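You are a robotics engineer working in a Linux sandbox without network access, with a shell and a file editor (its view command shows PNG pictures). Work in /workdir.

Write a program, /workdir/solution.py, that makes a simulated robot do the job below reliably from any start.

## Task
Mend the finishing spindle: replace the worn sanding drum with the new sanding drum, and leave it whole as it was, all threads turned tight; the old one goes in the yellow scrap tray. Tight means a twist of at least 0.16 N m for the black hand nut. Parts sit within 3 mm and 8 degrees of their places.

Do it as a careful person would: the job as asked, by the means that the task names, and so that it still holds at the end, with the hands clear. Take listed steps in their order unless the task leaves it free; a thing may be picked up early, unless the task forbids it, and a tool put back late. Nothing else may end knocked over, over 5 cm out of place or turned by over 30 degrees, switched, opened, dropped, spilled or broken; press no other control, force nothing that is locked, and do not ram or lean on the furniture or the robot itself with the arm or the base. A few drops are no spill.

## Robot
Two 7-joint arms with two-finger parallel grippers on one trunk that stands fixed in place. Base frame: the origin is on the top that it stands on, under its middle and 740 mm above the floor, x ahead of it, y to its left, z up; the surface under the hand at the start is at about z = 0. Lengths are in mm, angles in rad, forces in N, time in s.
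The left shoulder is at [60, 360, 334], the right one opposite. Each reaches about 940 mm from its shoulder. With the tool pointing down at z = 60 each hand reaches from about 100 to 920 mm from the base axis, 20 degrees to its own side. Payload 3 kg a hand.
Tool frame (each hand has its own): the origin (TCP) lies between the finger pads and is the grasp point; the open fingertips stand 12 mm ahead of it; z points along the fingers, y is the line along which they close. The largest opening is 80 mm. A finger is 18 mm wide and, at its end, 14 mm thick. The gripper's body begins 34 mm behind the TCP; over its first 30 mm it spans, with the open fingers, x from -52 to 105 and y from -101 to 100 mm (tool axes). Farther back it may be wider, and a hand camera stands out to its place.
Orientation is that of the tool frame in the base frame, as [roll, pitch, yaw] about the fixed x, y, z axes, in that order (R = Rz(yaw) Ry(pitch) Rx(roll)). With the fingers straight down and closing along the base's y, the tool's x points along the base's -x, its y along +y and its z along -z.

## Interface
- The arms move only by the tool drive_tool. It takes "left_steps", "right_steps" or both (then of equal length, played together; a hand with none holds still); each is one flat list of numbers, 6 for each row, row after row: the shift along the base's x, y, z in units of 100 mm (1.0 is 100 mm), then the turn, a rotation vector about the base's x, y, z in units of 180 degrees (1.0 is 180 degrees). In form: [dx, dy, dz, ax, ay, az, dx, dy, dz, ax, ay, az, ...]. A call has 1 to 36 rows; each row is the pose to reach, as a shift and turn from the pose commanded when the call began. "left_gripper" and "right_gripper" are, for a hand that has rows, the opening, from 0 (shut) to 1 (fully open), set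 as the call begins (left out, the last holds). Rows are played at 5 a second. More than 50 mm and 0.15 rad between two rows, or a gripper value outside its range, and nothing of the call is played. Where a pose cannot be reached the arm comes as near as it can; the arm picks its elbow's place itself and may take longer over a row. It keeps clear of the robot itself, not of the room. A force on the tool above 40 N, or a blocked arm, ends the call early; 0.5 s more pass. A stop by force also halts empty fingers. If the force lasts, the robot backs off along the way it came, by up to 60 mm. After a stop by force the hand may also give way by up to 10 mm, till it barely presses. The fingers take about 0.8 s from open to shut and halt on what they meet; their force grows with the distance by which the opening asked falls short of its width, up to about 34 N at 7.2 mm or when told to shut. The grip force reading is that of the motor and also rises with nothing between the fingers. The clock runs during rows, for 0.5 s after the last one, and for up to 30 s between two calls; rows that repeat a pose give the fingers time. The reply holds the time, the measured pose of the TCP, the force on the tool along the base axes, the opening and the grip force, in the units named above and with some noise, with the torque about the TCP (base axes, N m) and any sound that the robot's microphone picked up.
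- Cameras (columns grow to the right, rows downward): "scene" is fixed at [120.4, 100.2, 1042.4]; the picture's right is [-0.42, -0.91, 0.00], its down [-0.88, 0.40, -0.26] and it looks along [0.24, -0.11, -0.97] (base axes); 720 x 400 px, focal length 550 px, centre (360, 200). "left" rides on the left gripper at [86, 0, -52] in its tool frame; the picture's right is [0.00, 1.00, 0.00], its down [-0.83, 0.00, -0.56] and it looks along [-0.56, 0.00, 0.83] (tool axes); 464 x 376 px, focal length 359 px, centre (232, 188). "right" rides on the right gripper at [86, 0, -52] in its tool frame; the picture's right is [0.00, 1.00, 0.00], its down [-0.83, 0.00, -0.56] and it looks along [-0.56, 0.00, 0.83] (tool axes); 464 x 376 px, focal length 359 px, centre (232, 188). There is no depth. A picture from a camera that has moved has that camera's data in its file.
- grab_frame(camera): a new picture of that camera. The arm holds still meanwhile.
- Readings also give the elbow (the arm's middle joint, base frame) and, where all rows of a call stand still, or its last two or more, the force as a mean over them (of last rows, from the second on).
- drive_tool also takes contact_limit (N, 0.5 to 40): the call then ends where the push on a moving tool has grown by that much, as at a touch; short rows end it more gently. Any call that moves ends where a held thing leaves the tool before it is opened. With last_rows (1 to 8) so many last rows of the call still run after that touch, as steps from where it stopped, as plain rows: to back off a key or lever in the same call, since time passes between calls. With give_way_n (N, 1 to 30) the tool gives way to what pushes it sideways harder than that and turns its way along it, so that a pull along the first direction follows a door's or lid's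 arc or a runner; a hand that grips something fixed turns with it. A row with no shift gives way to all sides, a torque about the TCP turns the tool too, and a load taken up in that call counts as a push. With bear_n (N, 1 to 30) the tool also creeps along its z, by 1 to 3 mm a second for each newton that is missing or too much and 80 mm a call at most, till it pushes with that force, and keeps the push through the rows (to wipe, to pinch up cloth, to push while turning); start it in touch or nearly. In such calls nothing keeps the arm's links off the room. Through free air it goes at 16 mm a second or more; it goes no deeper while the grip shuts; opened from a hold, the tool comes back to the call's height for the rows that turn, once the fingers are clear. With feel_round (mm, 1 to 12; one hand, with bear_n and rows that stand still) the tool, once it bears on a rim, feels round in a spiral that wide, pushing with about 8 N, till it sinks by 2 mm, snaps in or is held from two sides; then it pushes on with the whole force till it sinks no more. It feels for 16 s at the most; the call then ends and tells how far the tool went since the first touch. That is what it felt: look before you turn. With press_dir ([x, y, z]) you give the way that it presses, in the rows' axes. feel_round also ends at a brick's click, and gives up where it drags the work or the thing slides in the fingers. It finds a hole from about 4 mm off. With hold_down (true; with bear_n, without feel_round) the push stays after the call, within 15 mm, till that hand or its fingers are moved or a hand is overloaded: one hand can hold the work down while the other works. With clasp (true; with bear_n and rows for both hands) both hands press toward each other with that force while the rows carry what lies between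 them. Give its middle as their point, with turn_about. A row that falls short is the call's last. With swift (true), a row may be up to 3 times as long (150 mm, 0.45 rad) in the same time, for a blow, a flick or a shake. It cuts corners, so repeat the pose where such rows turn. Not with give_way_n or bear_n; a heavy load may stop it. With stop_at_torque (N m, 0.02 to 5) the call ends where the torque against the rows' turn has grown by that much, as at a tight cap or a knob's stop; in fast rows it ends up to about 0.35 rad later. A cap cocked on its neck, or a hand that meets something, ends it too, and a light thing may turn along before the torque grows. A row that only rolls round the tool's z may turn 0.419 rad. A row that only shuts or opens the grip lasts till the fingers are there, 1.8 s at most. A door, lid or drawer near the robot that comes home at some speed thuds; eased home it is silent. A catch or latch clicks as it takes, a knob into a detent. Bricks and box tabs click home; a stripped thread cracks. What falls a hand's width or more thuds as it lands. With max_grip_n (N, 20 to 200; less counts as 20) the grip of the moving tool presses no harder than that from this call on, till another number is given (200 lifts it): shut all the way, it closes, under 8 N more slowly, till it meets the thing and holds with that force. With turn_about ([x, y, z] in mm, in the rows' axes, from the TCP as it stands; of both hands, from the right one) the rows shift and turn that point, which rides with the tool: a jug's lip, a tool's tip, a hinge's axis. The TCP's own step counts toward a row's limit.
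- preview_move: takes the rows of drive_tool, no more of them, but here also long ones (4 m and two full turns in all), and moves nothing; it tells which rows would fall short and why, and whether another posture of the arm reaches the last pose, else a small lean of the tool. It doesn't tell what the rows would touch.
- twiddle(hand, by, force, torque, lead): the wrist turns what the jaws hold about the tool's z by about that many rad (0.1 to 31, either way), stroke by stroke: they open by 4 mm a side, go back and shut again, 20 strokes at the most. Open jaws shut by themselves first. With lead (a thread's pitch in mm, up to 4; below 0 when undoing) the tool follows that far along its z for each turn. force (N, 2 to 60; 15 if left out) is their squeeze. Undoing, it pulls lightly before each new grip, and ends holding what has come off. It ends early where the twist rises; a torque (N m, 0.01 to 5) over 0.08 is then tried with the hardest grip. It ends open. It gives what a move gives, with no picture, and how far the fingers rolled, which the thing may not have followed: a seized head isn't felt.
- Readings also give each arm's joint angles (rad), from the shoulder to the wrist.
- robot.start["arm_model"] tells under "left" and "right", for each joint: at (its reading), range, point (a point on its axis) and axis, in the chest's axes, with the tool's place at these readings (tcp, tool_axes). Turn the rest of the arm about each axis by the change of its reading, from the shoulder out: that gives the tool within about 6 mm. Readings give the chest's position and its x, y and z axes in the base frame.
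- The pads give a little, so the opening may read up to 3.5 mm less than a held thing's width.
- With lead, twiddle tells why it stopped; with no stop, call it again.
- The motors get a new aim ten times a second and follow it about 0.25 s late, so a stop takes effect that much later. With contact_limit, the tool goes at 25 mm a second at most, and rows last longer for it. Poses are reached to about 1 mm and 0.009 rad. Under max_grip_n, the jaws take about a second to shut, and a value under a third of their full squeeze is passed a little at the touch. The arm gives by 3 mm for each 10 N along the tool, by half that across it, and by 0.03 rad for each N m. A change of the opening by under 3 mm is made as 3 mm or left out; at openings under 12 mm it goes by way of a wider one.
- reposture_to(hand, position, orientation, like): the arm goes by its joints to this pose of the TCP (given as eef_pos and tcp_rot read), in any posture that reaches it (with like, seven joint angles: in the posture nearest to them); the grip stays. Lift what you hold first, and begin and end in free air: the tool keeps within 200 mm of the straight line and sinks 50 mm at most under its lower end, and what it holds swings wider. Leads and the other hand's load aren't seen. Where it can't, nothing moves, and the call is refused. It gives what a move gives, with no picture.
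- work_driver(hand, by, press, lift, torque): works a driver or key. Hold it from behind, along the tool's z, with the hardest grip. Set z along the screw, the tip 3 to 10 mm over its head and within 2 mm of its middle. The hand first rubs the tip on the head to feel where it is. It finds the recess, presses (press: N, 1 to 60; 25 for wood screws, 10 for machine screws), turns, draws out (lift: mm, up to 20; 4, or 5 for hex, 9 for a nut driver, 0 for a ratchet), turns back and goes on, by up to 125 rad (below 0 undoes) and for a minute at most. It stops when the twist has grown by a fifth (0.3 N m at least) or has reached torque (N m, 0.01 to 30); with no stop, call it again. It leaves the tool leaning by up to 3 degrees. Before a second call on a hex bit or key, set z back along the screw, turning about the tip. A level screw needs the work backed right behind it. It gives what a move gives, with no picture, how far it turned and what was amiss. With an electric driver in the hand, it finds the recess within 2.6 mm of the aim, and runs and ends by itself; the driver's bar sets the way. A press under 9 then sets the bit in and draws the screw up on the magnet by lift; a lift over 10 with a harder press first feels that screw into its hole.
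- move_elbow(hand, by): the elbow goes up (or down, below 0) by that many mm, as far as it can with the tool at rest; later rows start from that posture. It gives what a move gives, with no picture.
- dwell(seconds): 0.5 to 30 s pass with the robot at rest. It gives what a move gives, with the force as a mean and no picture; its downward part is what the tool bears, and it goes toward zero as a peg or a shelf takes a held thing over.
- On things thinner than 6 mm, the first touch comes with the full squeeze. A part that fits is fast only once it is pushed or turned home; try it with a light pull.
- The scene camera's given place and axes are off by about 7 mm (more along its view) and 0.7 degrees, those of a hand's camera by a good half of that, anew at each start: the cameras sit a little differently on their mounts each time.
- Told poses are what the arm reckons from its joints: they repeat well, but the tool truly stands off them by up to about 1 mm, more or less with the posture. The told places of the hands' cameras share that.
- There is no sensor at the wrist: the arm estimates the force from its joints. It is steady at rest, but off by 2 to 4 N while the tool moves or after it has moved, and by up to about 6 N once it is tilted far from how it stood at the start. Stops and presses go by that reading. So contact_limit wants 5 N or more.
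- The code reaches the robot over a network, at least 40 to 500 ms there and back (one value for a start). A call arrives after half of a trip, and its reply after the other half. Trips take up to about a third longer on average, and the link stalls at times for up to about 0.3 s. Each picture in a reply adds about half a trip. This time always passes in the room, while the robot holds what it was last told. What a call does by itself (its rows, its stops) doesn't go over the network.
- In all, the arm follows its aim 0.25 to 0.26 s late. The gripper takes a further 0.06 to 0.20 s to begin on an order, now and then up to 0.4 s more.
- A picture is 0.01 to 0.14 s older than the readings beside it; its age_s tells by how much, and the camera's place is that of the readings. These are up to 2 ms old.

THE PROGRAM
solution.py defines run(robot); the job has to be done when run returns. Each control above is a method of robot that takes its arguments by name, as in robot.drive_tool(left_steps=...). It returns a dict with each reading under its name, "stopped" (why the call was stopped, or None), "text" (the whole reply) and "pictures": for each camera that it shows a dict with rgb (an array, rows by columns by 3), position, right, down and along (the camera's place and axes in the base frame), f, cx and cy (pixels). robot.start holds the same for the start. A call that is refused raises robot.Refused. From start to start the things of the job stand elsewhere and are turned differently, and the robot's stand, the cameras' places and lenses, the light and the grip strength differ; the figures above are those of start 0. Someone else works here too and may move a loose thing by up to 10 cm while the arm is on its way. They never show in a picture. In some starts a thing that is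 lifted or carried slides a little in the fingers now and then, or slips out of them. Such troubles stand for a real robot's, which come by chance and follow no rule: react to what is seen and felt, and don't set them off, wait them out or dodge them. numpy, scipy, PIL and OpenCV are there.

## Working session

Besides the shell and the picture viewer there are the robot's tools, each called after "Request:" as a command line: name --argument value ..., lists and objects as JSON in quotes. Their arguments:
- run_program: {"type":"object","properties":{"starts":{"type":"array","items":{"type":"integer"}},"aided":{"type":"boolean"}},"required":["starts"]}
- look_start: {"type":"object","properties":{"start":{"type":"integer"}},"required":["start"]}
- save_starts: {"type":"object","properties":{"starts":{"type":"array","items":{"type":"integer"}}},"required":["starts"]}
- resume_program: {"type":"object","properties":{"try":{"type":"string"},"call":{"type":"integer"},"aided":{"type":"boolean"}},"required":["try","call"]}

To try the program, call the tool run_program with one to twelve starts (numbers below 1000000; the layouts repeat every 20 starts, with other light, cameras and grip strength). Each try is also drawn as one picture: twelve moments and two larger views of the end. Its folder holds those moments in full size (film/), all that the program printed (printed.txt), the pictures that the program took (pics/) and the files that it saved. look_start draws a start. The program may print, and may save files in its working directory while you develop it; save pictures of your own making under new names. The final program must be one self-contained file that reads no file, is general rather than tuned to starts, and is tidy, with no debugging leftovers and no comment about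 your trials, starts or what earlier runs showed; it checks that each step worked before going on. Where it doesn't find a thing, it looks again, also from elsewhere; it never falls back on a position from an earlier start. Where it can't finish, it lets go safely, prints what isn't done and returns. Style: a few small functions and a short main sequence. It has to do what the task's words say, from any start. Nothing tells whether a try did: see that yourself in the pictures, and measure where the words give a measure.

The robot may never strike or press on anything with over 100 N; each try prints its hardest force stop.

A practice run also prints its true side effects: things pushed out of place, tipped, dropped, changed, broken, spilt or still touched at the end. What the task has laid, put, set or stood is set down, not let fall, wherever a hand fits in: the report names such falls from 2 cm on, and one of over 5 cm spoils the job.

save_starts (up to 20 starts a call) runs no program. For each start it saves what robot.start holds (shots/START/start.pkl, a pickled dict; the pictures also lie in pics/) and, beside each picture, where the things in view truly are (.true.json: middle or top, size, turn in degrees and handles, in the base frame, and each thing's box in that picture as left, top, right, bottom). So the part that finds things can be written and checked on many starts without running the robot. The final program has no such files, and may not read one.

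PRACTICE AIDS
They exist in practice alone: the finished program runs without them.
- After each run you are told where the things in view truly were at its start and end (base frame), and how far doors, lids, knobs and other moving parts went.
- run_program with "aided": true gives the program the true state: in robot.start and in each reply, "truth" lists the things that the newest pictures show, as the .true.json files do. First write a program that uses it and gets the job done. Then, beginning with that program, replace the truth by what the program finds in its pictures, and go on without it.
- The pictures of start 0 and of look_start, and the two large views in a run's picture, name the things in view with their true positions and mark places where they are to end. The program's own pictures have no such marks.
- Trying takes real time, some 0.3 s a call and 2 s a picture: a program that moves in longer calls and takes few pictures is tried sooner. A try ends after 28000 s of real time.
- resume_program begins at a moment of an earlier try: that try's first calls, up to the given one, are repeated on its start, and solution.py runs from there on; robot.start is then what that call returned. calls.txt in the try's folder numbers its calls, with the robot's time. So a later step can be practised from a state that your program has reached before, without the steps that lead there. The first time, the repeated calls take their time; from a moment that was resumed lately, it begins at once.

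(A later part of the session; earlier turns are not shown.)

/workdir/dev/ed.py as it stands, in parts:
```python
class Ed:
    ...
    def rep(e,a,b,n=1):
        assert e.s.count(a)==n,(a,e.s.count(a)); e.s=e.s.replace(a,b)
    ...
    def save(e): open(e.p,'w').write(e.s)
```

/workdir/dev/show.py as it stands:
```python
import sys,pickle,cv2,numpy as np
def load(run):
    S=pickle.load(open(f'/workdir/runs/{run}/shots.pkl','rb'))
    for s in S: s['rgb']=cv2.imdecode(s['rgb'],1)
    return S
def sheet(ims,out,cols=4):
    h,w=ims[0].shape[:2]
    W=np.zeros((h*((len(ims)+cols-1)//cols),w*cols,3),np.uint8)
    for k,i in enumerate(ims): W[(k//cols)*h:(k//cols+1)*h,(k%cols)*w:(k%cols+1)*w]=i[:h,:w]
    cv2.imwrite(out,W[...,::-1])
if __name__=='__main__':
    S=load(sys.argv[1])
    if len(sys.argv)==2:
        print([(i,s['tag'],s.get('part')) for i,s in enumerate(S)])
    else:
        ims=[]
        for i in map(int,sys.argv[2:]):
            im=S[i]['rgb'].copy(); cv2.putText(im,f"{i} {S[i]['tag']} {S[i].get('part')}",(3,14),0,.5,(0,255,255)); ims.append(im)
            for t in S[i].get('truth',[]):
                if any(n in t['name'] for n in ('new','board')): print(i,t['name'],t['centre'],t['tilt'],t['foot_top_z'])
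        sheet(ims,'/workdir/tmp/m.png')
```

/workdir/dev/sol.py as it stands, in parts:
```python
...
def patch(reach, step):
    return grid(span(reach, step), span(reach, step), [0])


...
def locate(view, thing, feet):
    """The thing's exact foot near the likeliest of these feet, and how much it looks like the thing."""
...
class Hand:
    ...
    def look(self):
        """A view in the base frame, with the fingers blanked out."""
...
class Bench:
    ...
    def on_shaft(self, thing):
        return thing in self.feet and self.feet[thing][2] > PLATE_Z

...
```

```bash
cd /workdir && wc -l dev/sol.py && sed -n 1,260p dev/sol.py
```

```text
727 dev/sol.py
"""Mend the finishing spindle: swap the worn sanding drum for the new one.

Nut, flange and wheel are gripped from above, the spacer and the drums from the side. The right
hand takes the wheel, which waits too near the left shoulder; the left hand does the rest. Things
are found by fitting their outlines to pictures from the hand's camera.
Lengths are in mm. The place of a thing is its foot, the middle of its underside.
"""
from contextlib import suppress
from dataclasses import dataclass

import cv2
import numpy as np
from scipy.spatial.transform import Rotation


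@dataclass(frozen=True)
class Thing:
    name: str
    colour: str            # of its top face
    radius: float          # of that face, over the corners if it has any
    wall: tuple            # heights above the foot of the lower and upper edge of that face's wall
    bore: float = 0
    corners: int = 0
    oblong: float = 1      # short side over long side
    brim: float = 0        # radius of a wider body below
    seat: float = 0        # height of the foot on the spindle
    top_grip: float = 0    # height of the TCP above the foot in a grip from above
    side_grip: float = 0   # the same from the side, for what sits too deep on the shaft for that
    rest: tuple = (0, 0)   # where it waits on the board, from the spindle


NUT = Thing("hand nut", "dark", 18, (5, 20), 5, corners=8, seat=131, top_grip=19, rest=(112, 215))
FLANGE = Thing("flange", "steel", 20, (0, 8), 6.4, seat=122, top_grip=13.5, rest=(112, 135))
WHEEL = Thing("brush wheel", "wood", 21, (26, 36), 6.2, brim=47.5, seat=86, top_grip=39, rest=(-118, -20))
SPACER = Thing("spacer", "yellow", 13.7, (0, 14), 7, seat=72, top_grip=14, side_grip=16.5, rest=(45, 105))
WORN = Thing("worn drum", "dark", 27.5, (0, 34), 6.2, seat=38, top_grip=30, side_grip=28, rest=(45, 180))
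NEW = Thing("new drum", "dark", 27.5, (0, 34), 6.2, seat=38, top_grip=30, side_grip=28, rest=(45, 180))
TIP = Thing("shaft's tip", "steel", 4.1, (0, 1), seat=141, top_grip=15, side_grip=15)
TRAY = Thing("scrap tray", "yellow", 90, (0, 26), corners=4, oblong=0.92)
STAND = Thing("spindle stand", "dark", 106, (0, 8), corners=4, oblong=0.87)

STEPS = [(NUT, "rest"), (FLANGE, "rest"), (WHEEL, "rest"), (SPACER, "rest"), (WORN, "tray"),
         (NEW, "spindle"), (SPACER, "spindle"), (WHEEL, "spindle"), (FLANGE, "spindle"), (NUT, "spindle")]

BOARD_Z, BOARD_HALF = 12, (140, 260)
PLATE_Z, PLATE_HALF = 20, (65, 75)
THREAD_Z, PITCH = 140, 1.5                # where the nut meets its thread; the thread's pitch
TIGHT, LOOSEN = 0.35, 0.9                 # N m
CRUISE_Z = 200                            # at this height of the TCP any load clears the spindle
ROBOT_POSTS = [(15, 0, 60, 999), (60, 360, 100, 999), (60, -360, 100, 999)]   # x, y, radius, top
GAP_Y = 80                                # from here on to the left, the hand is clear of the mast
LOOKOUT = np.array([380.0, 50.0, 380.0])
ABOVE, LEANING, SIDE = 90, 58, 38         # degrees by which the fingers dip below level in a grip
WRIST, FOLDED = 200, 300                  # from the TCP back to the wrist; its least distance from the shoulder
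TRIES, BUMPS = 9, 3                       # for a step; for a hand in the whole job

# Tests on log brightness, log red/green and log green/blue, all taken relative to the board.
COLOURS = {
    "dark": lambda light, red, yellow: (light < -0.5) & (yellow < -0.06) & (red < 0.15),
    "steel": lambda light, red, yellow: (light > -0.6) & (yellow < -0.1),
    "yellow": lambda light, red, yellow: (yellow > 0.25) & (red < 0.35) | (light > 0.2),
    "wood": lambda light, red, yellow: (red > 0.04) & (red < 0.4) & (yellow > -0.08),
}


class Setback(Exception):
    """A step went wrong in a way that another try can mend."""


class Failure(Exception):
    """The job cannot go on."""


# ---------------------------------------------------------------- geometry

def pointing(heading, dip):
    """Tool axes with the fingers along a heading, dipped below level (degrees), camera on top."""
    return Rotation.from_euler("yz", [90 + dip, heading], degrees=True).as_matrix() * [-1, -1, 1]


def downward(yaw=0.0):
    return pointing(180 + yaw, ABOVE)


UP = np.array([0.0, 0.0, 1.0])
OVERVIEW = pointing(180, 62)
SIDEWAYS = pointing(-100, SIDE)


def span(reach, step):
    return np.arange(-reach, reach + step / 2, step)


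def grid(*axes):
    return np.stack(np.meshgrid(*axes, indexing="ij"), -1).reshape(-1, len(axes))


def patch(reach, step):
    return grid(span(reach, step), span(reach, step), [0])


def spokes(count, first=0.0):
    angles = first + np.arange(count) * 2 * np.pi / count
    return np.c_[np.cos(angles), np.sin(angles), np.zeros(count)]


def apart(a, b):
    """Distance as seen from above."""
    return np.linalg.norm(a[..., :2] - b[..., :2], axis=-1)


def at_height(place, z):
    return np.array([place[0], place[1], z])


def grasp(thing, turn):
    """From a thing's foot to the TCP that holds it; leaning fingers reach lower with their corners."""
    lean = at_height(turn[:, 2], 0)
    if turn is SIDEWAYS:
        return thing.side_grip * UP - 4 * lean
    return (thing.top_grip + 6 * np.linalg.norm(lean)) * UP


def hover(thing, turn):
    """From a thing's foot to the TCP that has it in the middle of the picture."""
    return np.array([-22.0, 0.0, 180.0]) if thing is TRAY else grasp(thing, turn) - 58 * turn[:, 2]


def opening_for(thing):
    return float(np.clip(2 * thing.radius + 20, 48, 76))


def gripper_points(opening):
    """Points on the fingers, body, camera and wrist, in the tool frame."""
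    half = opening / 2
    return np.vstack([grid([-9, 9], [-half - 14, -half, half, half + 14], [12]),
                      grid([-9, 9], [-half - 30, half + 30], [-18]),
                      grid([-22, 0, 22], span(100, 10), [-34]),
                      grid([-31, 31], span(100, 10), np.arange(-110, -40, 10)),
                      grid([-52, 60, 84, 108], [-15, 0, 15], [-40]),
                      *(55 * spokes(12) + (0, 0, z) for z in np.arange(-240, -100, 20))])


# ---------------------------------------------------------------- seeing

def log_colours(rgb):
    r, g, b = cv2.split(np.log(cv2.GaussianBlur(np.float32(rgb), (0, 0), 0.9) + 6))
    return np.dstack([(r + g + b) / 3, r - g, g - b])


def board_colour(rgb):
    """The board is the brightest large surface in the near half of an overview."""
    colours = log_colours(rgb[:len(rgb) // 2]).reshape(-1, 3)
    return np.median(colours[colours[:, 0] > np.percentile(colours[:, 0], 65)], axis=0)


@dataclass
class View:
    """A picture in log colours, with the place and axes of its camera."""
    image: np.ndarray
    focal: float
    centre: np.ndarray
    place: np.ndarray
    axes: np.ndarray

    def pixels(self, points):
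        seen = (points - self.place) @ self.axes.T
        return np.float32(self.centre + self.focal * seen[..., :2] / np.maximum(seen[..., 2:], 1))

    def colours(self, points):
        return cv2.remap(self.image, self.pixels(points), None, cv2.INTER_LINEAR, borderValue=(np.nan,) * 3)

    def shows(self, colour, points):
        return COLOURS[colour](*np.moveaxis(self.colours(points), -1, 0))

    def change(self, points, across):
        return np.nan_to_num(self.colours(points + across) - self.colours(points - across))

    def contrast(self, points, across):
        return np.linalg.norm(self.change(points, across) * [1, 1.5, 1.5], axis=-1)


def fit_mount(view, opening):
    """The camera's true place and axes in the tool frame, from the edges of the dark finger pads."""
    points, outward = [], []
    for side in (-1, 1):
        for along in np.linspace(0, 1, 8):
            points += [[9, side * (opening / 2 + 3.5 + 4.5 * along), 9],
                       [9, side * (opening / 2 + 9), 10.5 * along - 3.5]]
            outward += [[0, 0, 1.5], [0, side, 0]]
    middle = np.mean(points, axis=0)
    swept = np.radians(np.cross(view.axes[2], points - middle))
    error = np.zeros(4)
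    for reach, step, roll, gap in ((15, 1, 0, 0.9), (1.6, 0.4, 1.6, 0.5), (0.4, 0.1, 0.4, 0.35)):
        errors = error + grid(*[span(reach, step)] * 2, span(2 * reach, 2 * step), span(roll, 2 * step))
        edges = points - errors[:, None, :3] @ view.axes - errors[:, None, 3:] * swept
        rises = view.change(edges, gap * np.array(outward))[..., 0]
        best = np.tanh(2 * gap * rises).mean(1).argmax()
        error = errors[best]
    if (rises[best] > 0.15).mean() < 0.75:
        return None
    roll = Rotation.from_rotvec(np.radians(error[3]) * view.axes[2])
    return middle + roll.apply(view.place + error[:3] @ view.axes - middle), roll.apply(view.axes)


def outlines(thing):
    """The rim of a thing's top face and its outward normals, for each way it may be turned."""
    if not thing.corners:
        return [(thing.radius * spokes(32), spokes(32))]
    half = np.pi / thing.corners
    rays, normals = spokes(32, np.pi / 32 - half), spokes(thing.corners).repeat(32 // thing.corners, axis=0)
    rim = thing.radius * np.cos(half) * rays / (rays * normals).sum(1, keepdims=True) * (thing.oblong, 1, 1)
    angles = np.arange(0, 180 if thing.oblong < 1 else 360 / thing.corners, 5)
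    return [(turn.apply(rim), turn.apply(normals)) for turn in Rotation.from_rotvec(np.radians(angles[:, None]) * UP)]


def silhouette(view, thing, feet, rim, normals):
    points = feet[:, None] + rim
    wall_shows = ((view.place - points) * normals).sum(-1, keepdims=True) > 0
    return points + np.where(wall_shows, *thing.wall) * UP


def likeness(view, thing, feet, rim, normals):
    """From 0 to 1 for each foot: face and brim have their colours and the silhouette stands out.
    Off the shaft the bore must show, too, and the face's colour must end at the silhouette."""
    tops, gap = feet[:, None] + thing.wall[1] * UP, (1 + thing.radius / 8) * normals
    coloured = view.shows(thing.colour, tops + rim * np.resize([0.65, 0.8], (32, 1)))
    if thing.brim:
        coloured &= view.shows("dark", feet[:, None] + 0.85 * thing.brim * normals + thing.wall[0] * UP)
    edge = silhouette(view, thing, feet, rim, normals)
    score = coloured.mean(1) * np.tanh(5 * view.contrast(edge, gap)).mean(1)
    if not thing.bore:
        return score
    bore = np.tanh(4 * view.contrast(tops + 0.35 * rim[::4], 0.35 * rim[::4])).mean(1)
    spill = view.shows(thing.colour, edge + 1.5 * gap).mean(1)
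    return score * np.where(feet[:, 2] > PLATE_Z, 1, (0.4 + 0.6 * bore) * (1 - 0.6 * spill))


def sharpness(view, thing, feet, rim, normals):
    """For each foot, how exactly rim, silhouette and bore lie on edges of the picture."""
    tops = feet[:, None] + thing.wall[1] * UP
    across = 1.5 * np.linalg.norm(tops[0] - view.place) / view.focal * normals
    edges = [tops + rim, silhouette(view, thing, feet, rim, normals)]
    if thing.bore:
        edges.append(tops + rim * thing.bore / thing.radius)
    return sum(np.sqrt(view.contrast(edge, across) + 0.05).mean(1) for edge in edges)


def best_foot(rate, view, thing, feet):
    scores = np.max([rate(view, thing, feet, *outline) for outline in outlines(thing)], axis=0)
    return feet[scores.argmax()], scores.max()


def locate(view, thing, feet):
    """The thing's exact foot near the likeliest of these feet, and how much it looks like the thing."""
    foot, score = best_foot(likeness, view, thing, feet)
    reach = 4 + thing.radius / 8
    for reach, step in ((reach, reach / 12), (0.7, 0.1)):
        foot, _ = best_foot(sharpness, view, thing, foot + patch(reach, step))
    return foot, score
```

```bash
cd /workdir && sed -n 260,520p dev/sol.py
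```

```text
    return foot, score


# ---------------------------------------------------------------- a hand and its camera

class Hand:
    def __init__(self, robot, name):
        self.robot, self.name = robot, name
        self.load, self.dip, self.tint, self.bumps = None, ABOVE, None, 0
        self.read(robot.start)
        picture, model = robot.start["pictures"][name], robot.start["arm_model"][name]
        self.mount = ((picture["position"] - self.place) @ self.turn,
                      np.array([picture["right"], picture["down"], picture["along"]]) @ self.turn)
        self.optics = picture["f"], np.array([picture["cx"], picture["cy"]]) - 0.5
        self.easy_posture = robot.start[f"{name}_joint angles"]
        self.shoulder = np.array(model["point"][0])
        self.roll_sense = np.sign(np.dot(model["axis"][6], model["tool_axes"][2]))
        self.roll_middle = np.mean(model["range"][6])

    def read(self, reply):
        self.place = np.array(reply[f"{self.name}_eef_pos"], float)
        self.turn = Rotation.from_euler("xyz", reply[f"{self.name}_tcp_rot"]).as_matrix()
        self.opening, self.squeeze = reply[f"{self.name}_grip_width"], reply[f"{self.name}_grip_force"]
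        self.roll = reply[f"{self.name}_joint angles"][6]
        return reply.get("stopped")

    def holds(self, part):
        return self.squeeze > 8 and -7 < self.opening - 2 * part.radius < 3

    def drive(self, rows, **options):
        return self.read(self.robot.drive_tool(**{f"{self.name}_steps": np.ravel(rows).tolist()}, **options))

    def grip(self, opening):
        self.load = None
        self.drive(np.zeros(6), **{f"{self.name}_gripper": opening / 80}, max_grip_n=30)

    def twiddle(self, sense, torque):
        """Turn the nut along its thread till something ends it; tells what did."""
        start = self.place[2]
        for _ in range(8):
            stopped = self.read(self.robot.twiddle(hand=self.name, by=20 * sense, force=20, torque=torque,
                                                   lead=PITCH * sense))
            if stopped or abs(self.place[2] - start) > 15:
                break
        return stopped or ""

    def swing_and_roll(self, turn):
        """Split a change of orientation so that the wrist rolls the way its joint has room for."""
        swing = Rotation.align_vectors([turn[:, 2]], [self.turn[:, 2]])[0]
        rest = (swing.as_matrix() @ self.turn).T @ turn
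        rolls = np.arctan2(rest[1, 0], rest[0, 0]) + np.array([0, -2, 2]) * np.pi
        roll = min(rolls, key=lambda roll: abs(self.roll + self.roll_sense * roll - self.roll_middle))
        return swing.as_rotvec(), roll * self.turn[:, 2]

    def go(self, place, turn, step=35, **options):
        """One straight move; tells why it was stopped, if it was."""
        shift, (swing, roll) = place - self.place, self.swing_and_roll(turn)
        count = int(min(34, max(np.linalg.norm(shift) / step, np.linalg.norm([swing, roll]) / 0.14))) + 1
        shares = np.minimum(np.arange(1, count + 2) / count, 1)[:, None]
        turns = Rotation.from_rotvec(shares * swing) * Rotation.from_rotvec(shares * roll)
        stopped = self.drive(np.c_[shares * shift / 100, turns.as_rotvec() / np.pi], **options)
        if self.load and not self.holds(self.load):
            self.load = None
            raise Setback("it slipped out of the fingers")
        return stopped

    def move(self, place, turn, within=3.0, **options):
        for _ in range(2):
            stopped = self.go(place, turn, **options)
            if stopped:
                self.bumps += 1
                raise (Setback if self.bumps <= BUMPS else Failure)(f"the {self.name} hand met something")
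            if np.linalg.norm(self.place - place) < within:
                return
        if np.linalg.norm(self.place - place) > 8:
            raise Failure(f"the {self.name} hand cannot reach {place.round()}")

    def rise(self, step=35):
        if self.place[2] < CRUISE_Z - 3:
            self.move(at_height(self.place, CRUISE_Z), self.turn, step=step)

    def travel(self, place, turn):
        """Up, across and warily down, unless the hand is all but there."""
        if apart(place, self.place) > 20 or np.abs(turn - self.turn).max() > 0.1:
            self.rise()
            if place[2] < CRUISE_Z:
                self.move(at_height(place, CRUISE_Z), turn)
        self.move(place, turn, within=0.5, **({"contact_limit": 15} if place[2] < CRUISE_Z else {}))

    def lower(self, z, force):
        """Lower the load, slowly at last, till it bears on something; tells how far above z that is."""
        for _ in range(9):
            before = self.place[2]
            goal, step = (z + 8, 4) if before > z + 11 else (z - 14, 1.5)
            touched = self.go(at_height(self.place, goal), self.turn, step=step, contact_limit=force)
            if self.place[2] < z + 2 or touched and (before - self.place[2] < 0.7 or "its limit" in touched):
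                break
        return self.place[2] - z

    def unwind(self):
        """High up and empty-handed, bring back the elbow, which wanders in a long run of moves."""
        if not self.load:
            with suppress(self.robot.Refused):
                angles = Rotation.from_matrix(self.turn).as_euler("xyz")
                self.read(self.robot.reposture_to(hand=self.name, position=self.place.tolist(),
                                                  orientation=angles.tolist(), like=list(self.easy_posture)))

    def withdraw(self, middle):
        """Wait high up beside the work, out of the other hand's way."""
        side = np.sign(self.shoulder[1])
        waiting = np.array([400, middle[1] + side * 560, 380])
        if apart(waiting, self.place) > 30:
            self.travel(np.array([420, side * 300, 380]), downward())
            self.move(waiting, downward(side * 20))
            self.unwind()

    def picture(self):
        return self.robot.grab_frame(camera=self.name)["pictures"][self.name]["rgb"]

    def look(self):
        """A view in the base frame, with the fingers blanked out."""
        view = View(log_colours(self.picture()) - self.tint, *self.optics,
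                    self.place + self.turn @ self.mount[0], self.mount[1] @ self.turn.T)
        tips = self.place + grid([9], [2.5 - self.opening / 2, self.opening / 2 - 2.5], [10.5]) @ self.turn.T
        (u0, v0), (u1, v1) = view.pixels(tips).astype(int).clip(0)
        view.image[v0:, :u0] = view.image[v1:, u1:] = np.nan
        return view

    def calibrate(self):
        """Learn how the camera sits and how it renders the board, from a few overviews."""
        self.grip(60)
        pictures = []
        for shift in grid([0, -50], [50, 0, -50], [0]):
            self.travel(LOOKOUT + shift, OVERVIEW)
            pictures.append(self.picture())
            brightest = View(log_colours(np.max(pictures, axis=0)), *self.optics, *self.mount)
            mount = len(pictures) >= 3 and fit_mount(brightest, self.opening)
            if mount:
                self.mount, self.tint = mount, np.median([board_colour(rgb) for rgb in pictures], axis=0)
                return
        raise Failure(f"the {self.name} camera does not see its own fingers")


# ---------------------------------------------------------------- what is where

class Bench:
    def __init__(self):
        self.axis = LOOKOUT
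        self.feet = {}

    def on_shaft(self, thing):
        return thing in self.feet and self.feet[thing][2] > PLATE_Z

    def set_axis(self, place):
        self.axis = at_height(place, 0)
        for thing in filter(self.on_shaft, self.feet):
            self.feet[thing] = at_height(place, self.feet[thing][2])

    def note(self, thing, foot):
        self.feet[thing] = foot
        if self.on_shaft(thing):
            self.set_axis(foot)

    def grounded(self, places):
        """These places let down onto plate, board or table; things lean where the board ends."""
        off = np.abs(places[..., :2] - self.axis[:2])
        z = BOARD_Z * np.clip(1 - (off - BOARD_HALF).max(-1) / 35, 0, 1)
        return places * [1, 1, 0] + np.where((off < PLATE_HALF).all(-1), PLATE_Z, z)[..., None] * UP

    def mouth(self, part):
        """Where a part comes to lie if it is slid over the shaft."""
        return at_height(self.axis, THREAD_Z if part is NUT else part.seat)

    def room(self, points, *ignored):
        """For each point, its distance from the robot and from all things but the ignored."""
        posts = np.array(ROBOT_POSTS + [(*foot[:2], max(thing.radius, thing.brim, 12), foot[2] + thing.wall[1])
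                                        for thing, foot in self.feet.items() if thing not in ignored])
        room = np.maximum(apart(points[:, None], posts) - posts[:, 2], points[:, 2:] - posts[:, 3]).min(1)
        off_plate = (np.abs(points - self.axis) - (*PLATE_HALF, PLATE_Z)).max(1)
        return room if STAND in ignored else np.minimum(room, off_plate)

    def hand_room(self, part, foot, turn):
        """The least room that the hand has on its way in to grip the part."""
        points = foot + gripper_points(opening_for(part)) @ turn.T
        way = np.linspace(hover(part, turn), grasp(part, turn), 3)
        in_tray = apart(foot, self.feet[TRAY]) < 30
        return self.room(np.vstack(points + way[:, None]), part, TRAY if in_tray else None).min()

    def rest(self, part):
        """A free place on the board near where this part is meant to wait, rather further out than in."""
        wish = self.axis + (*part.rest, 0)
        if part is WHEEL:
            wish[1] = max(wish[1], GAP_Y)
        feet = self.grounded(wish + patch(90, 15))
        feet = feet[(feet[:, 2] == BOARD_Z) & (self.room(feet, part) > max(part.radius, part.brim) + 4)]
        for foot in sorted(feet, key=lambda foot: apart(foot, wish) - 0.6 * foot[0]):
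            if self.hand_room(part, foot, SIDEWAYS if part.side_grip else downward()) > 0:
                return foot
        raise Failure(f"there is no room to put the {part.name} down")

    def where(self, part):
        if self.on_shaft(part):
            return "spindle"
        if apart(self.feet[part], self.feet[TRAY]) < 45:
            return "tray"
        return "rest" if apart(self.feet[part], self.rest(part)) < 20 else "astray"


# ---------------------------------------------------------------- finding things

def overlook(hand, near):
    """A view from high above, as near over this place as the arm goes with ease."""
    side = hand.shoulder[1]
    hand.travel(np.clip(near, (260, side - 510, LOOKOUT[2]), (400, side + 510, LOOKOUT[2])), OVERVIEW)
    hand.unwind()
    return hand.look()


def search(hand, bench, thing, near, least=0.5):
    """Find a thing on the bench or on the shaft: first around this place, then further afield."""
    finds = []
    for shift in grid([0, -80], [0, -150, 150], [0]):
        view, step = overlook(hand, near + shift), max(4, thing.radius / 10)
        feet = at_height(hand.place, BOARD_Z) + grid(span(240, step), span(280, step), [0])
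        if thing is not STAND:
            feet = bench.grounded(feet[feet[:, 0] < bench.axis[0] + BOARD_HALF[0] + 10])
            feet = feet[bench.room(feet, thing, TRAY, STAND) > thing.radius - 10]
        if thing.seat and bench.room(bench.mouth(thing)[None], thing, TIP) > -3:
            feet = np.vstack([feet, bench.mouth(thing) + patch(4, 2)])
        finds.append(locate(view, thing, feet))
        if finds[-1][1] > 0.75:
            break
    foot, score = max(finds, key=lambda find: find[1])
    if score < least:
        raise Failure(f"the {thing.name} is nowhere to be seen")
    return foot


def survey(hand, bench):
    bench.set_axis(search(hand, bench, STAND, LOOKOUT))
    for thing in (WORN, SPACER, WHEEL, FLANGE, TIP, NUT):
        bench.note(thing, at_height(bench.axis, thing.seat))
    for thing in (TRAY, NEW):
        bench.note(thing, search(hand, bench, thing, bench.axis + (-40, -120, 0)))


def review(hand, bench, near):
    """Check that the loose things around a place are still where they were; search for those that are not."""
    view = overlook(hand, near)
    for thing, foot in list(bench.feet.items()):
        if apart(foot, near) < 200 and not bench.on_shaft(thing):
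            if best_foot(likeness, view, thing, foot + patch(8, 2))[1] < 0.6:
                with suppress(Failure):
                    bench.note(thing, search(hand, bench, thing, foot, least=0.7))


def ease(hand, bench, part, foot, turn):
    """How much room hand and arm have for this grip; below 0 they are cramped."""
    folding = apart(foot - WRIST * turn[:, 2], hand.shoulder) - FOLDED
    return min(bench.hand_room(part, foot, turn), folding, 10)
```

```bash
cd /workdir && sed -n 520,780p dev/sol.py
```

```text
def stance(hand, bench, part, foot, dip):
    """The easiest orientation for a grip at this dip."""
    if dip == SIDE or part is TRAY:
        return downward() if part is TRAY else SIDEWAYS
    reach = foot - hand.shoulder
    yaws = [yaw for yaw in span(180, 10) if abs(yaw - np.degrees(np.arctan2(reach[1], reach[0]))) < 100]
    yaw = max(yaws, key=lambda yaw: ease(hand, bench, part, foot, pointing(180 + yaw, dip)) - abs(yaw) / 25)
    return pointing(180 + yaw, dip)


def easiest_dip(hand, bench, part, *feet):
    """From above, unless the hand has to lean to hold the part at one of these places."""
    return max((ABOVE, LEANING), key=lambda dip: min(
        0, *(ease(hand, bench, part, foot, stance(hand, bench, part, foot, dip)) for foot in feet)))


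def sight(hand, bench, thing, dip=ABOVE):
    """Measure a thing's place from close by. False if it had gone and had to be searched for."""
    foot = bench.feet[thing]
    turn = stance(hand, bench, thing, foot, dip)
    hand.travel(foot + hover(thing, turn), turn)
    seen, score = locate(hand.look(), thing, foot + patch(16, 2))
    if score > 0.45 and apart(seen, foot) < 15:
        bench.note(thing, seen)
        return True
    if bench.on_shaft(thing):
        stand = search(hand, bench, STAND, foot)
        if apart(stand, bench.axis) > 12:
            bench.set_axis(stand)
            return False
    bench.note(thing, search(hand, bench, thing, foot))
    return False


def sight_spindle(hand, bench, dip):
    """Measure the spindle's axis by the topmost part on it, or by the bare shaft."""
    parts = [part for part in (NUT, FLANGE, WHEEL, SPACER, NEW) if bench.on_shaft(part)]
    if not sight(hand, bench, parts[0] if parts else TIP, dip):
        raise Setback("the spindle was not where it had been")


# ---------------------------------------------------------------- handling parts

def screw_tight(hand, bench):
    """The nut is home only if the twist rises after it has run down the whole thread."""
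    hand.load, start = None, hand.place[2]
    tight = "twist" in hand.twiddle(1, TIGHT)
    z = THREAD_Z - (start - hand.place[2])
    if not tight or z > NUT.seat + 2.5:
        bench.note(NUT, at_height(bench.axis, np.clip(z, NUT.seat, THREAD_Z - PITCH)))
        raise Setback("it did not draw tight on its seat")
    bench.note(NUT, at_height(bench.axis, NUT.seat))


def pick_up(hand, bench, part, dip):
    foot = bench.feet[part]
    if not bench.on_shaft(part) and bench.hand_room(part, foot, stance(hand, bench, part, foot, dip)) < -4:
        raise Failure(f"there is no room for the hand at the {part.name}")
    if not sight(hand, bench, part, dip):
        raise Setback("it was not where it had been")
    foot = bench.feet[part]
    turn = stance(hand, bench, part, foot, dip)
    hand.travel(foot + hover(part, turn), turn)
    hand.move(foot + grasp(part, turn), turn, within=0.5, step=8, contact_limit=8)
    hand.grip(0)
    if not hand.holds(part):
        raise Setback("the fingers missed it")
    threaded = part is NUT and PLATE_Z < foot[2] < THREAD_Z
    if threaded and "come off" not in hand.twiddle(-1, LOOSEN):
        raise Setback("it did not come off its thread")
    hand.load, hand.dip = part, dip
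    del bench.feet[part]
    hand.rise(step=12)


def set_down(hand, bench, foot):
    part = hand.load
    turn = stance(hand, bench, part, foot, hand.dip)
    place = foot + grasp(part, turn)
    hand.travel(place + 40 * UP, turn)
    if not -13 < hand.lower(place[2], 6) < 16:
        raise Setback("it did not come to stand where it should")
    hand.grip(opening_for(part) - 8)
    bench.note(part, foot)
    sight(hand, bench, part, hand.dip)


def slide_on(hand, bench):
    """Lower the load over the shaft; if it catches on the way, feel round for the bore."""
    part, foot = hand.load, bench.mouth(hand.load)
    turn = stance(hand, bench, part, foot, hand.dip)
    place = foot + grasp(part, turn)
    hand.travel(at_height(place, CRUISE_Z), turn)
    force = 7 if part is NUT else 10
    gap = hand.lower(place[2], force)
    if gap > 12:
        hand.drive(np.zeros(12), bear_n=8, feel_round=3, press_dir=[0, 0, -1])
        gap = hand.lower(place[2], force)
    if not -4 < gap < 12:
        raise Setback("it did not go down onto its seat")
    bench.note(part, foot)
    if part is NUT:
        screw_tight(hand, bench)
    hand.grip(opening_for(part))
    sight(hand, bench, part, hand.dip)


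def scrap(hand, bench):
    sight(hand, bench, TRAY)
    set_down(hand, bench, bench.feet[TRAY] + 4 * UP)
    sight(hand, bench, TRAY)


def hop(hand, bench, part, goal):
    """One pick and place toward the goal; the way to and from the spindle leads over the part's rest."""
    hand.grip(opening_for(part))
    review(hand, bench, bench.rest(part))
    at_spindle = bench.on_shaft(part) or goal == "spindle" and bench.where(part) == "rest"
    if bench.on_shaft(part) or goal == "spindle" and not at_spindle:
        goal = "rest"
    if at_spindle:
        dip = SIDE if part.side_grip else ABOVE
    else:
        dip = easiest_dip(hand, bench, part, bench.feet[part], bench.feet[TRAY] if goal == "tray" else bench.rest(part))
    if goal == "spindle":
        sight_spindle(hand, bench, dip)
    pick_up(hand, bench, part, dip)
    if goal == "spindle":
        slide_on(hand, bench)
    elif goal == "tray":
        scrap(hand, bench)
    else:
        set_down(hand, bench, bench.rest(part))


def recover(hand, bench, part):
    """After a setback: put down what is still held, rise with an open hand, and find what has fallen."""
    if hand.load:
        with suppress(Setback):
            hand.rise(step=12)
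            set_down(hand, bench, bench.rest(part))
    if hand.load:
        raise Failure(f"the {part.name} could not be put down")
    hand.grip(opening_for(part))
    hand.rise()
    if part not in bench.feet:
        bench.note(part, search(hand, bench, part, hand.place))


def bring(hand, bench, part, goal):
    """Move a part till it has been set down and seen at its goal: "rest", "tray" or "spindle"."""
    for _ in range(TRIES):
        try:
            hop(hand, bench, part, goal)
            if bench.where(part) == goal:
                return
        except Setback as setback:
            print(f"{part.name}: {setback}; trying again")
            recover(hand, bench, part)
    raise Failure(f"the {part.name} did not get to the {goal}")


def let_go(hand, bench):
    """Lower what is held onto whatever is below, open the hand and take it away."""
    if hand.load:
        with suppress(Setback):
            hand.lower(hand.load.top_grip, 6)
    hand.grip(80)
    hand.withdraw(bench.axis)


# ---------------------------------------------------------------- the job

def take_over(hand, other, bench):
    other.withdraw(bench.axis)
    if hand.tint is None:
        hand.calibrate()


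def mend(left, right, bench, steps):
    """Work off the steps, taking each from the list when it is done."""
    take_over(left, right, bench)
    survey(left, bench)
    while steps:
        part, goal = steps[0]
        hand, other = (right, left) if part is WHEEL else (left, right)
        take_over(hand, other, bench)
        bring(hand, bench, part, goal)
        del steps[0]
        if part is NUT and not steps:
            for thing in (TRAY, WORN):
                sight(left, bench, thing)
            if bench.where(WORN) != "tray":
                steps.append((WORN, "tray"))


def run(robot):
    left, right, bench, steps = Hand(robot, "left"), Hand(robot, "right"), Bench(), list(STEPS)
    try:
        mend(left, right, bench, steps)
        print("The new drum is fitted, the nut is tight and the worn drum is in the scrap tray.")
    except (Failure, Setback, robot.Refused) as trouble:
        print(f"Stopped: {trouble}. Not done:", ", ".join(f"{part.name} to the {goal}" for part, goal in steps))
    for hand in (left, right):
        with suppress(Failure, Setback, robot.Refused):
            let_go(hand, bench)
```

```bash
cd /workdir && cat dev/ev6.py && cat dev/build.sh && cat dev/sum.sh && cat dev/ed.py && ls runs | tail -30
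```

```text
import sys; sys.path.insert(0,'/workdir/dev')
from ev5 import *
TH={t.name:t for t in vars(sol).values() if isinstance(t,Thing)}
def ev(r):
    o=[]
    for i,s,v,now,known in shots(r):
        th=TH.get(s.get('part'))
        if s['tag']=='near' and th in now and apart(s['mid'],now[th])<12:
            f,sc=locate(v,th,s['mid']+patch(16,2)); o.append(((th.name,'shaft' if f[2]>30 else 'board'),sc,apart(f,now[th]),r[-11:]+'#%d'%i))
    return o
from multiprocessing import Pool
C=defaultdict(list)
for o in Pool(2).map(ev,sorted(sum((glob.glob('/workdir/runs/'+a) for a in sys.argv[1:]),[]))):
    for x in o: C[x[0]].append(x[1:])
for k in sorted(C):
    L=sorted(C[k]); w=max(L,key=lambda x:x[1]); print(k,len(L),'med %.2f'%L[len(L)//2][0],[f"{x[0]:.2f} {x[2]}" for x in L[:3]],'err med %.1f max %.1f %s'%(np.median([x[1] for x in L]),w[1],w[2]))
#!/bin/bash
cd /workdir
if [ -n "$1" ]; then cat dev/sol.py dev/wrap.py <(sed "s/@PRANK@/$1/; s/@DROP@/$2/" dev/faults.py) > solution.py; else cat dev/sol.py dev/wrap.py > solution.py; fi
python3 -m py_compile solution.py
#!/bin/bash
for r in "$@"; do echo == $r; grep -E "leant|short|PRINT|thud|crack|click|stopped in row [0-9]+ \(\w+ hand\): the (force|held)|blocked" $r/log.txt | sed -E 's/ w=.* el=/ el=/; s/; the commanded pose.*//' | cut -c1-${W:-210} | head -${N:-24}; done
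class Ed:
    def __init__(e,p='/workdir/dev/sol.py'): e.p=p; e.s=open(p).read()
    def rep(e,a,b,n=1):
        assert e.s.count(a)==n,(a,e.s.count(a)); e.s=e.s.replace(a,b)
    def between(e,a,b,new):
        i=e.s.index(a); j=e.s.index(b,i); e.s=e.s[:i]+new+e.s[j:]
    def save(e): open(e.p,'w').write(e.s)
040_start4
041_start101
041_start102
041_start103
041_start105
041_start107
041_start109
041_start110
041_start113
042_start0
042_start12
042_start15
043_start206
043_start208
043_start212
043_start215
044_start214
044_start215
044_start217
044_start235
045_start235
046_start214
047_start308
047_start311
047_start312
047_start314
047_start315
047_start316
047_start318
047_start319
```

```bash
cd /workdir && cat dev/ev5.py && cat dev/wrap.py && time python3 dev/ev6.py '04[17]*' 2>&1 | tail -20
```

```text
import sys,glob,pickle; sys.path.insert(0,'/workdir/dev')
import sol
from sol import *
from collections import defaultdict
np.set_printoptions(precision=2,suppress=True,linewidth=200)
NM={NUT:'black hand nut',FLANGE:'steel flange',WHEEL:'polishing brush wheel',SPACER:'brass spacer',WORN:'worn sanding drum',NEW:'new sanding drum',TRAY:'yellow scrap tray'}
def shots(r):
    S=pickle.load(open(r+'/shots.pkl','rb')); M={}; T={}
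    for s in S: s['rgb']=cv2.imdecode(s['rgb'],1)
    for a in('left','right'):
        L=[s for s in S if s['arm']==a]; k=[s for s in L if 'vplace' in s]
        if not k: continue
        k=k[0]; M[a]=((k['vplace']-k['p'])@k['R'],k['vaxes']@k['R']); T[a]=np.median([board_colour(s['rgb']) for s in L[:3]],0)
    known={}; known_l=[]
    for i,s in enumerate(S):
        a=s['arm']
        if a not in M: continue
        v=View(np.float32(log_colours(s['rgb'])-T[a]),s['f'],np.array([s['cx'],s['cy']])-.5,s['p']+s['R']@M[a][0],M[a][1]@s['R'].T)
        tips=s['p']+grid([9],[2.5-s['w']/2,s['w']/2-2.5],[10.5])@s['R'].T
        (u0,v0),(u1,v1)=v.pixels(tips).astype(int).clip(0); v.image[v0:,:u0]=v.image[v1:,u1:]=np.nan
        now={}
        for t in s['truth'] or []:
            for th,n in NM.items():
                if t['name']==n: now[th]=np.array(t['centre'])-UP*th.wall[1]/2
            if t['name']=='spindle stand': known['axis']=np.array(t['centre'])*[1,1,0]
        known.update(now)
        yield i,s,v,now,dict(known)
def inview(v,th,f):
    return not np.isnan(v.colours((f+spokes(12)*(max(th.radius,th.brim)+5)+UP*th.wall[1])[None])).any()
def evaluate(r,every=3):
    out=[]; n=0
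    for i,s,v,now,known in shots(r):
        if s['p'][2]<350 or 'axis' not in known: continue
        n+=1
        if n%every: continue
        b=Bench(); b.axis=known['axis']; b.feet={k:f for k,f in known.items() if k!='axis'}; b.feet[TIP]=at_height(b.axis,141)
        for th in (NUT,FLANGE,WHEEL,SPACER,NEW):
            feet=at_height(s['p'],12)+grid(span(240,4),span(280,4),[0]); feet=b.grounded(feet[feet[:,0]<b.axis[0]+150])
            feet=feet[b.room(feet,th,TRAY,STAND)>th.radius-10]
            if th in known: feet=feet[apart(feet,known[th])>th.radius+8]
            if th is NUT: feet=feet[::2]
            f,sc=best_foot(likeness,v,th,feet); out.append((th.name,'false',sc,r[-12:],i,f.round()))
            if th in now and now[th][2]<20 and inview(v,th,now[th]):
                out.append((th.name,'true',best_foot(likeness,v,th,now[th]+patch(4,4))[1],r[-12:],i,now[th].round()))
    return out
if __name__=='__main__':
    from multiprocessing import Pool
    R=sorted(sum((glob.glob('/workdir/runs/'+a) for a in sys.argv[1:]),[]))
    res=defaultdict(list)
    for o in Pool(2).map(evaluate,R):
        for x in o: res[x[:2]].append(x[2:])
    for k in sorted(res):
        L=sorted(res[k],key=lambda x:x[0],reverse=k[1]=='false')
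        print(k,len(L),'med %.2f'%L[len(L)//2][0],[f"{x[0]:.2f} {x[1]}#{x[2]} {x[3][:2]}" for x in L[:4]])


# ================= development wrapper
import pickle, traceback
_run, _locate, _fit, _print = run, locate, fit_mount, print
LOG, SHOTS = [], []
NAMES={'hand nut':'black hand nut','flange':'steel flange','brush wheel':'polishing brush wheel','spacer':'brass spacer','worn drum':'worn sanding drum','new drum':'new sanding drum','scrap tray':'yellow scrap tray',"shaft's tip":'spindle stand','spindle stand':'spindle stand'}
np.set_printoptions(precision=1,suppress=True,linewidth=200)
def print(*a):
    LOG.append('PRINT '+' '.join(map(str,a)))
    if 'trying again' not in a[0]: _print(*a)
def locate(view,thing,feet):
    f,sc=_locate(view,thing,feet); s=SHOTS[-1]
    t=[t for t in s['truth'] or [] if t['name']==NAMES[thing.name]]
    e=None if f is None or not t else f[:2]-t[0]['centre'][:2]
    s.update(tag='near' if len(feet)<400 else 'search',part=thing.name,found=f,score=sc,vplace=view.place,vaxes=view.axes,mid=feet.mean(0))
    LOG.append(f"  SEE #{len(SHOTS)-1} {s['tag']} {thing.name} like {sc:.2f} at {f} err {e} true {(t[0]['centre'],t[0]['tilt']) if t else None}")
    return f,sc
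_review,_best=review,best_foot
INREV=[0]
def review(*a):
    INREV[0]=1
    try: _review(*a)
    finally: INREV[0]=0
def best_foot(rate,view,thing,feet):
    r=_best(rate,view,thing,feet)
    if INREV[0] and len(feet)==81: LOG.append(f"  REV #{len(SHOTS)-1} {thing.name} {r[1]:.2f}")
    return r
def fit_mount(view,opening):
    m=_fit(view,opening); LOG.append(f"  CAL {None if m is None else view.axes@(m[0]-view.place)}"); return m
class Spy:
    def __init__(s,r): s.r=r; s.start=r.start; s.Refused=r.Refused; s.last={'left':r.start,'right':r.start}; s.n=0
    def __getattr__(s,name):
        def call(**kw):
            if HOOK: HOOK(s,name,kw)
            r=getattr(s.r,name)(**kw); s.n+=1
            h=kw.get('hand') or kw.get('camera') or ('left' if 'left_steps' in kw else 'right')
            if name=='grab_frame':
                l=s.last[h]; c=dict(r['pictures'][h]); c.update(tag='cal',part=None,arm=h,p=np.array(l[h+'_eef_pos']),R=Rotation.from_euler('xyz',l[h+'_tcp_rot']).as_matrix(),w=l[h+'_grip_width'],truth=r.get('truth'),call=s.n)
                c['rgb']=cv2.imencode('.png',c['rgb'])[1]; SHOTS.append(c)
            else:
                s.last[h]=r
                ex=[l for l in r['text'].split('\n') if not l.startswith(('left_','right_','chest','time','left joints','right joints')) and 'changed by as much' not in l]
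                LOG.append(f"{s.n} t={r['time']} {h} {name[:5]} p={r[h+'_eef_pos']} w={r[h+'_grip_width']} gf={r[h+'_grip_force']} F={r[h+'_wrist_force']} q={np.array(r[h+'_joint angles'])} el={np.array(r[h+'_elbow']).round().astype(int)} {'lim' if 'contact_limit' in kw else ''} {str(ex)[:260] if ex else ''}")
            return r
        return call
HOOK=None
def run(robot):
    try: _run(Spy(robot))
    except Exception: _print(traceback.format_exc()[-900:])
    finally:
        open('log.txt','w').write('\n'.join(LOG)+'\n'); pickle.dump(SHOTS,open('shots.pkl','wb'))
('brush wheel', 'board') 33 med 1.00 ['1.00 41_start102#17', '1.00 47_start316#23', '1.00 41_start102#43'] err med 0.6 max 1.1 41_start109#42
('brush wheel', 'shaft') 49 med 0.90 ['0.87 47_start308#16', '0.87 41_start113#59', '0.87 41_start113#61'] err med 0.5 max 2.3 41_start109#43
('flange', 'board') 33 med 0.98 ['0.97 41_start101#46', '0.97 41_start109#11', '0.97 41_start102#11'] err med 0.6 max 1.6 47_start311#47
('flange', 'shaft') 50 med 1.00 ['1.00 47_start311#48', '1.00 41_start113#63', '1.00 47_start318#52'] err med 0.5 max 2.0 41_start102#48
('hand nut', 'board') 32 med 1.00 ['0.96 41_start107#8', '0.96 47_start312#8', '0.96 41_start109#50'] err med 1.1 max 1.7 47_start308#50
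('hand nut', 'shaft') 32 med 0.99 ['0.97 41_start103#51', '0.98 41_start105#61', '0.98 41_start113#67'] err med 0.6 max 1.6 47_start311#52
('new drum', 'board') 49 med 1.00 ['0.97 47_start314#31', '0.99 41_start102#31', '0.99 41_start109#31'] err med 0.8 max 6.4 41_start102#31
('new drum', 'shaft') 35 med 0.72 ['0.67 41_start107#42', '0.67 47_start312#35', '0.67 41_start101#37'] err med 1.1 max 22.4 47_start312#35
('scrap tray', 'board') 48 med 1.00 ['0.80 41_start113#37', '1.00 41_start113#40', '1.00 41_start102#53'] err med 2.0 max 3.4 47_start318#55
('spacer', 'board') 36 med 1.00 ['0.86 47_start316#26', '0.97 41_start110#23', '0.97 47_start308#20'] err med 0.7 max 1.6 47_start311#39
('spacer', 'shaft') 50 med 0.87 ['0.71 47_start308#41', '0.71 47_start311#42', '0.71 41_start103#41'] err med 1.1 max 2.6 41_start109#41
('worn drum', 'board') 61 med 1.00 ['0.73 41_start113#36', '0.99 47_start308#25', '0.99 47_start315#28'] err med 0.9 max 10.4 41_start113#36
('worn drum', 'shaft') 16 med 0.71 ['0.66 41_start107#25', '0.68 41_start113#22', '0.69 41_start101#22'] err med 1.1 max 2.8 47_start314#22
real	0m17.921s
user	0m33.513s
sys	0m1.289s
```

```bash
cd /workdir && for R in 8 6 4; do echo == $R; sed "s/patch(16,2)/patch($R if th.side_grip and s['mid'][2]>30 else 16,2)/" dev/ev6.py > dev/ev7.py; python3 dev/ev7.py '04[17]*' '036*' 2>&1 | grep -E "drum|spacer"; done
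```

```text
== 8
('new drum', 'board') 61 med 1.00 ['0.97 47_start314#31', '0.99 41_start102#31', '0.99 41_start109#31'] err med 0.8 max 6.4 41_start102#31
('new drum', 'shaft') 43 med 0.72 ['0.65 41_start107#42', '0.67 47_start312#35', '0.67 41_start101#37'] err med 0.9 max 2.6 41_start107#51
('spacer', 'board') 44 med 1.00 ['0.86 47_start316#26', '0.97 41_start110#23', '0.97 47_start308#20'] err med 0.6 max 1.6 47_start311#39
('spacer', 'shaft') 62 med 0.87 ['0.71 47_start308#41', '0.71 47_start311#42', '0.71 41_start103#41'] err med 1.0 max 2.6 41_start109#41
('worn drum', 'board') 76 med 1.00 ['0.73 41_start113#36', '0.99 47_start308#25', '0.99 47_start315#28'] err med 0.9 max 10.4 41_start113#36
('worn drum', 'shaft') 20 med 0.71 ['0.66 41_start107#25', '0.66 47_start318#25', '0.68 47_start314#22'] err med 0.9 max 2.1 47_start318#25
== 6
('new drum', 'board') 61 med 1.00 ['0.97 47_start314#31', '0.99 41_start102#31', '0.99 41_start109#31'] err med 0.8 max 6.4 41_start102#31
('new drum', 'shaft') 43 med 0.72 ['0.65 41_start107#42', '0.67 41_start109#37', '0.67 47_start312#35'] err med 0.9 max 2.0 47_start311#36
('spacer', 'board') 44 med 1.00 ['0.86 47_start316#26', '0.97 41_start110#23', '0.97 47_start308#20'] err med 0.6 max 1.6 47_start311#39
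('spacer', 'shaft') 62 med 0.87 ['0.71 47_start308#41', '0.71 47_start311#42', '0.71 41_start103#41'] err med 1.0 max 2.6 41_start109#41
('worn drum', 'board') 76 med 1.00 ['0.73 41_start113#36', '0.99 47_start308#25', '0.99 47_start315#28'] err med 0.9 max 10.4 41_start113#36
('worn drum', 'shaft') 20 med 0.71 ['0.66 41_start107#25', '0.66 47_start318#25', '0.66 41_start109#22'] err med 0.8 max 1.8 47_start311#22
== 4
('new drum', 'board') 61 med 1.00 ['0.97 47_start314#31', '0.99 41_start102#31', '0.99 41_start109#31'] err med 0.8 max 6.4 41_start102#31
('new drum', 'shaft') 43 med 0.72 ['0.65 41_start107#42', '0.67 41_start109#37', '0.67 41_start101#37'] err med 0.9 max 2.0 47_start311#36
('spacer', 'board') 44 med 1.00 ['0.86 47_start316#26', '0.97 41_start110#23', '0.97 47_start308#20'] err med 0.6 max 1.6 47_start311#39
('spacer', 'shaft') 62 med 0.87 ['0.71 47_start308#41', '0.71 47_start311#42', '0.71 41_start103#41'] err med 1.0 max 2.6 41_start109#41
('worn drum', 'board') 76 med 1.00 ['0.73 41_start113#36', '0.99 47_start308#25', '0.99 47_start315#28'] err med 0.9 max 10.4 41_start113#36
('worn drum', 'shaft') 20 med 0.71 ['0.65 47_start318#25', '0.65 41_start109#22', '0.66 41_start107#25'] err med 0.8 max 1.8 47_start311#22
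```

```bash
cd /workdir && python3 - <<'E'
import sys; sys.path.insert(0,'dev')
from ed import Ed
e=Ed()
e.rep('''    seen, score = locate(hand.look(), thing, foot + patch(16, 2))
''','''    before_plate = thing.side_grip and bench.on_shaft(thing)    # there the plate's edge could pass for a drum's
    seen, score = locate(hand.look(), thing, foot + patch(6 if before_plate else 16, 2))
''')
e.save()
E
grep -E "SEE #(29|30|31|32) " runs/041_start102/log.txt; grep -E "SEE #(3[3-9]|40) |PRINT" runs/041_start113/log.txt; cat dev/show2.py; python3 dev/show2.py 041_start102 31; cp tmp/m.png tmp/m1.png; python3 dev/show2.py 041_start113 36
```

```text
  SEE #29 near scrap tray like 1.00 at [426.3 -66.8  12. ] err [ 1.3 -1.8] true ([425.0, -65.0, 25.0], 0)
  SEE #31 near new drum like 0.99 at [227.4 -72.6   6.4] err [ 6.4 -0.6] true ([221.0, -72.0, 27.0], 25)
  SEE #32 near new drum like 1.00 at [419.2 290.6  12. ] err [ 1.2 -0.4] true ([418.0, 291.0, 29.0], 0)
PRINT worn drum: it slipped out of the fingers; trying again
  SEE #33 search worn drum like 0.59 at [338.1  62.1  20. ] err [3.1 3.1] true ([335.0, 59.0, 47.0], 15)
  SEE #34 search worn drum like 0.67 at [336.8  64.5  20. ] err [1.8 5.5] true ([335.0, 59.0, 47.0], 15)
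  SEE #35 search worn drum like 0.53 at [337.7  59.6  20. ] err [2.7 0.6] true ([335.0, 59.0, 47.0], 15)
  SEE #36 near worn drum like 0.73 at [341.9  66.7  20. ] err [6.9 7.7] true ([335.0, 59.0, 47.0], 15)
  SEE #37 near scrap tray like 0.80 at [ 375.4 -167.    12. ] err [ 0.4 -2. ] true ([375.0, -165.0, 25.0], 0)
  SEE #38 near worn drum like 1.00 at [ 359.8 -167.1   16. ] err [-1.2 -0.1] true ([361.0, -167.0, 33.0], 0)
  SEE #39 search worn drum like 0.99 at [ 359.8 -168.3   12. ] err [-1.2 -1.3] true ([361.0, -167.0, 33.0], 0)
  SEE #40 near scrap tray like 1.00 at [ 373.7 -166.9   12. ] err [-1.3 -1.9] true ([375.0, -165.0, 25.0], 0)
PRINT brush wheel: it slipped out of the fingers; trying again
PRINT The new drum is fitted, the nut is tight and the worn drum is in the scrap tray.
import sys; sys.path.insert(0,'/workdir/dev')
from show import *
import sol
from sol import *
TH={t.name:t for t in vars(sol).values() if isinstance(t,Thing)}
def draw(s):
    im=s['rgb'].copy()
    if s.get('found') is not None:
        v=View(None,s['f'],np.array([s['cx'],s['cy']])-.5,s['vplace'],s['vaxes']); t=TH[s['part']]
        for u in v.pixels(s['found']+spokes(24)*t.radius*(np.cos(np.pi/t.corners) if t.corners else 1)+t.wall[1]*UP): cv2.circle(im,tuple(np.round(u).astype(int).tolist()),1,(0,255,0),-1)
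    cv2.putText(im,f"{s['tag']} {s.get('part')} {s.get('score',0):.2f}",(3,14),0,.5,(0,255,255)); return im
if __name__=='__main__':
    ims=[]
    for a in sys.argv[1:]:
        if '_' in a: S=load(a)
        else: ims.append(draw(S[int(a)]))
    sheet(ims,'/workdir/tmp/m.png',min(4,len(ims)))
```

```bash
cd /workdir && cp dev/sol.py solution.py && python3 -m py_compile solution.py && python3 -m pyflakes solution.py 2>&1 | head; awk 'length>120' solution.py; grep -nE "open\(|pickle|truth|imwrite|np\.(load|save)" solution.py; md5sum solution.py
```

```text
python3.13: No module named pyflakes
17e9f328c6582f52c32bdcf3d19021a9  solution.py
```

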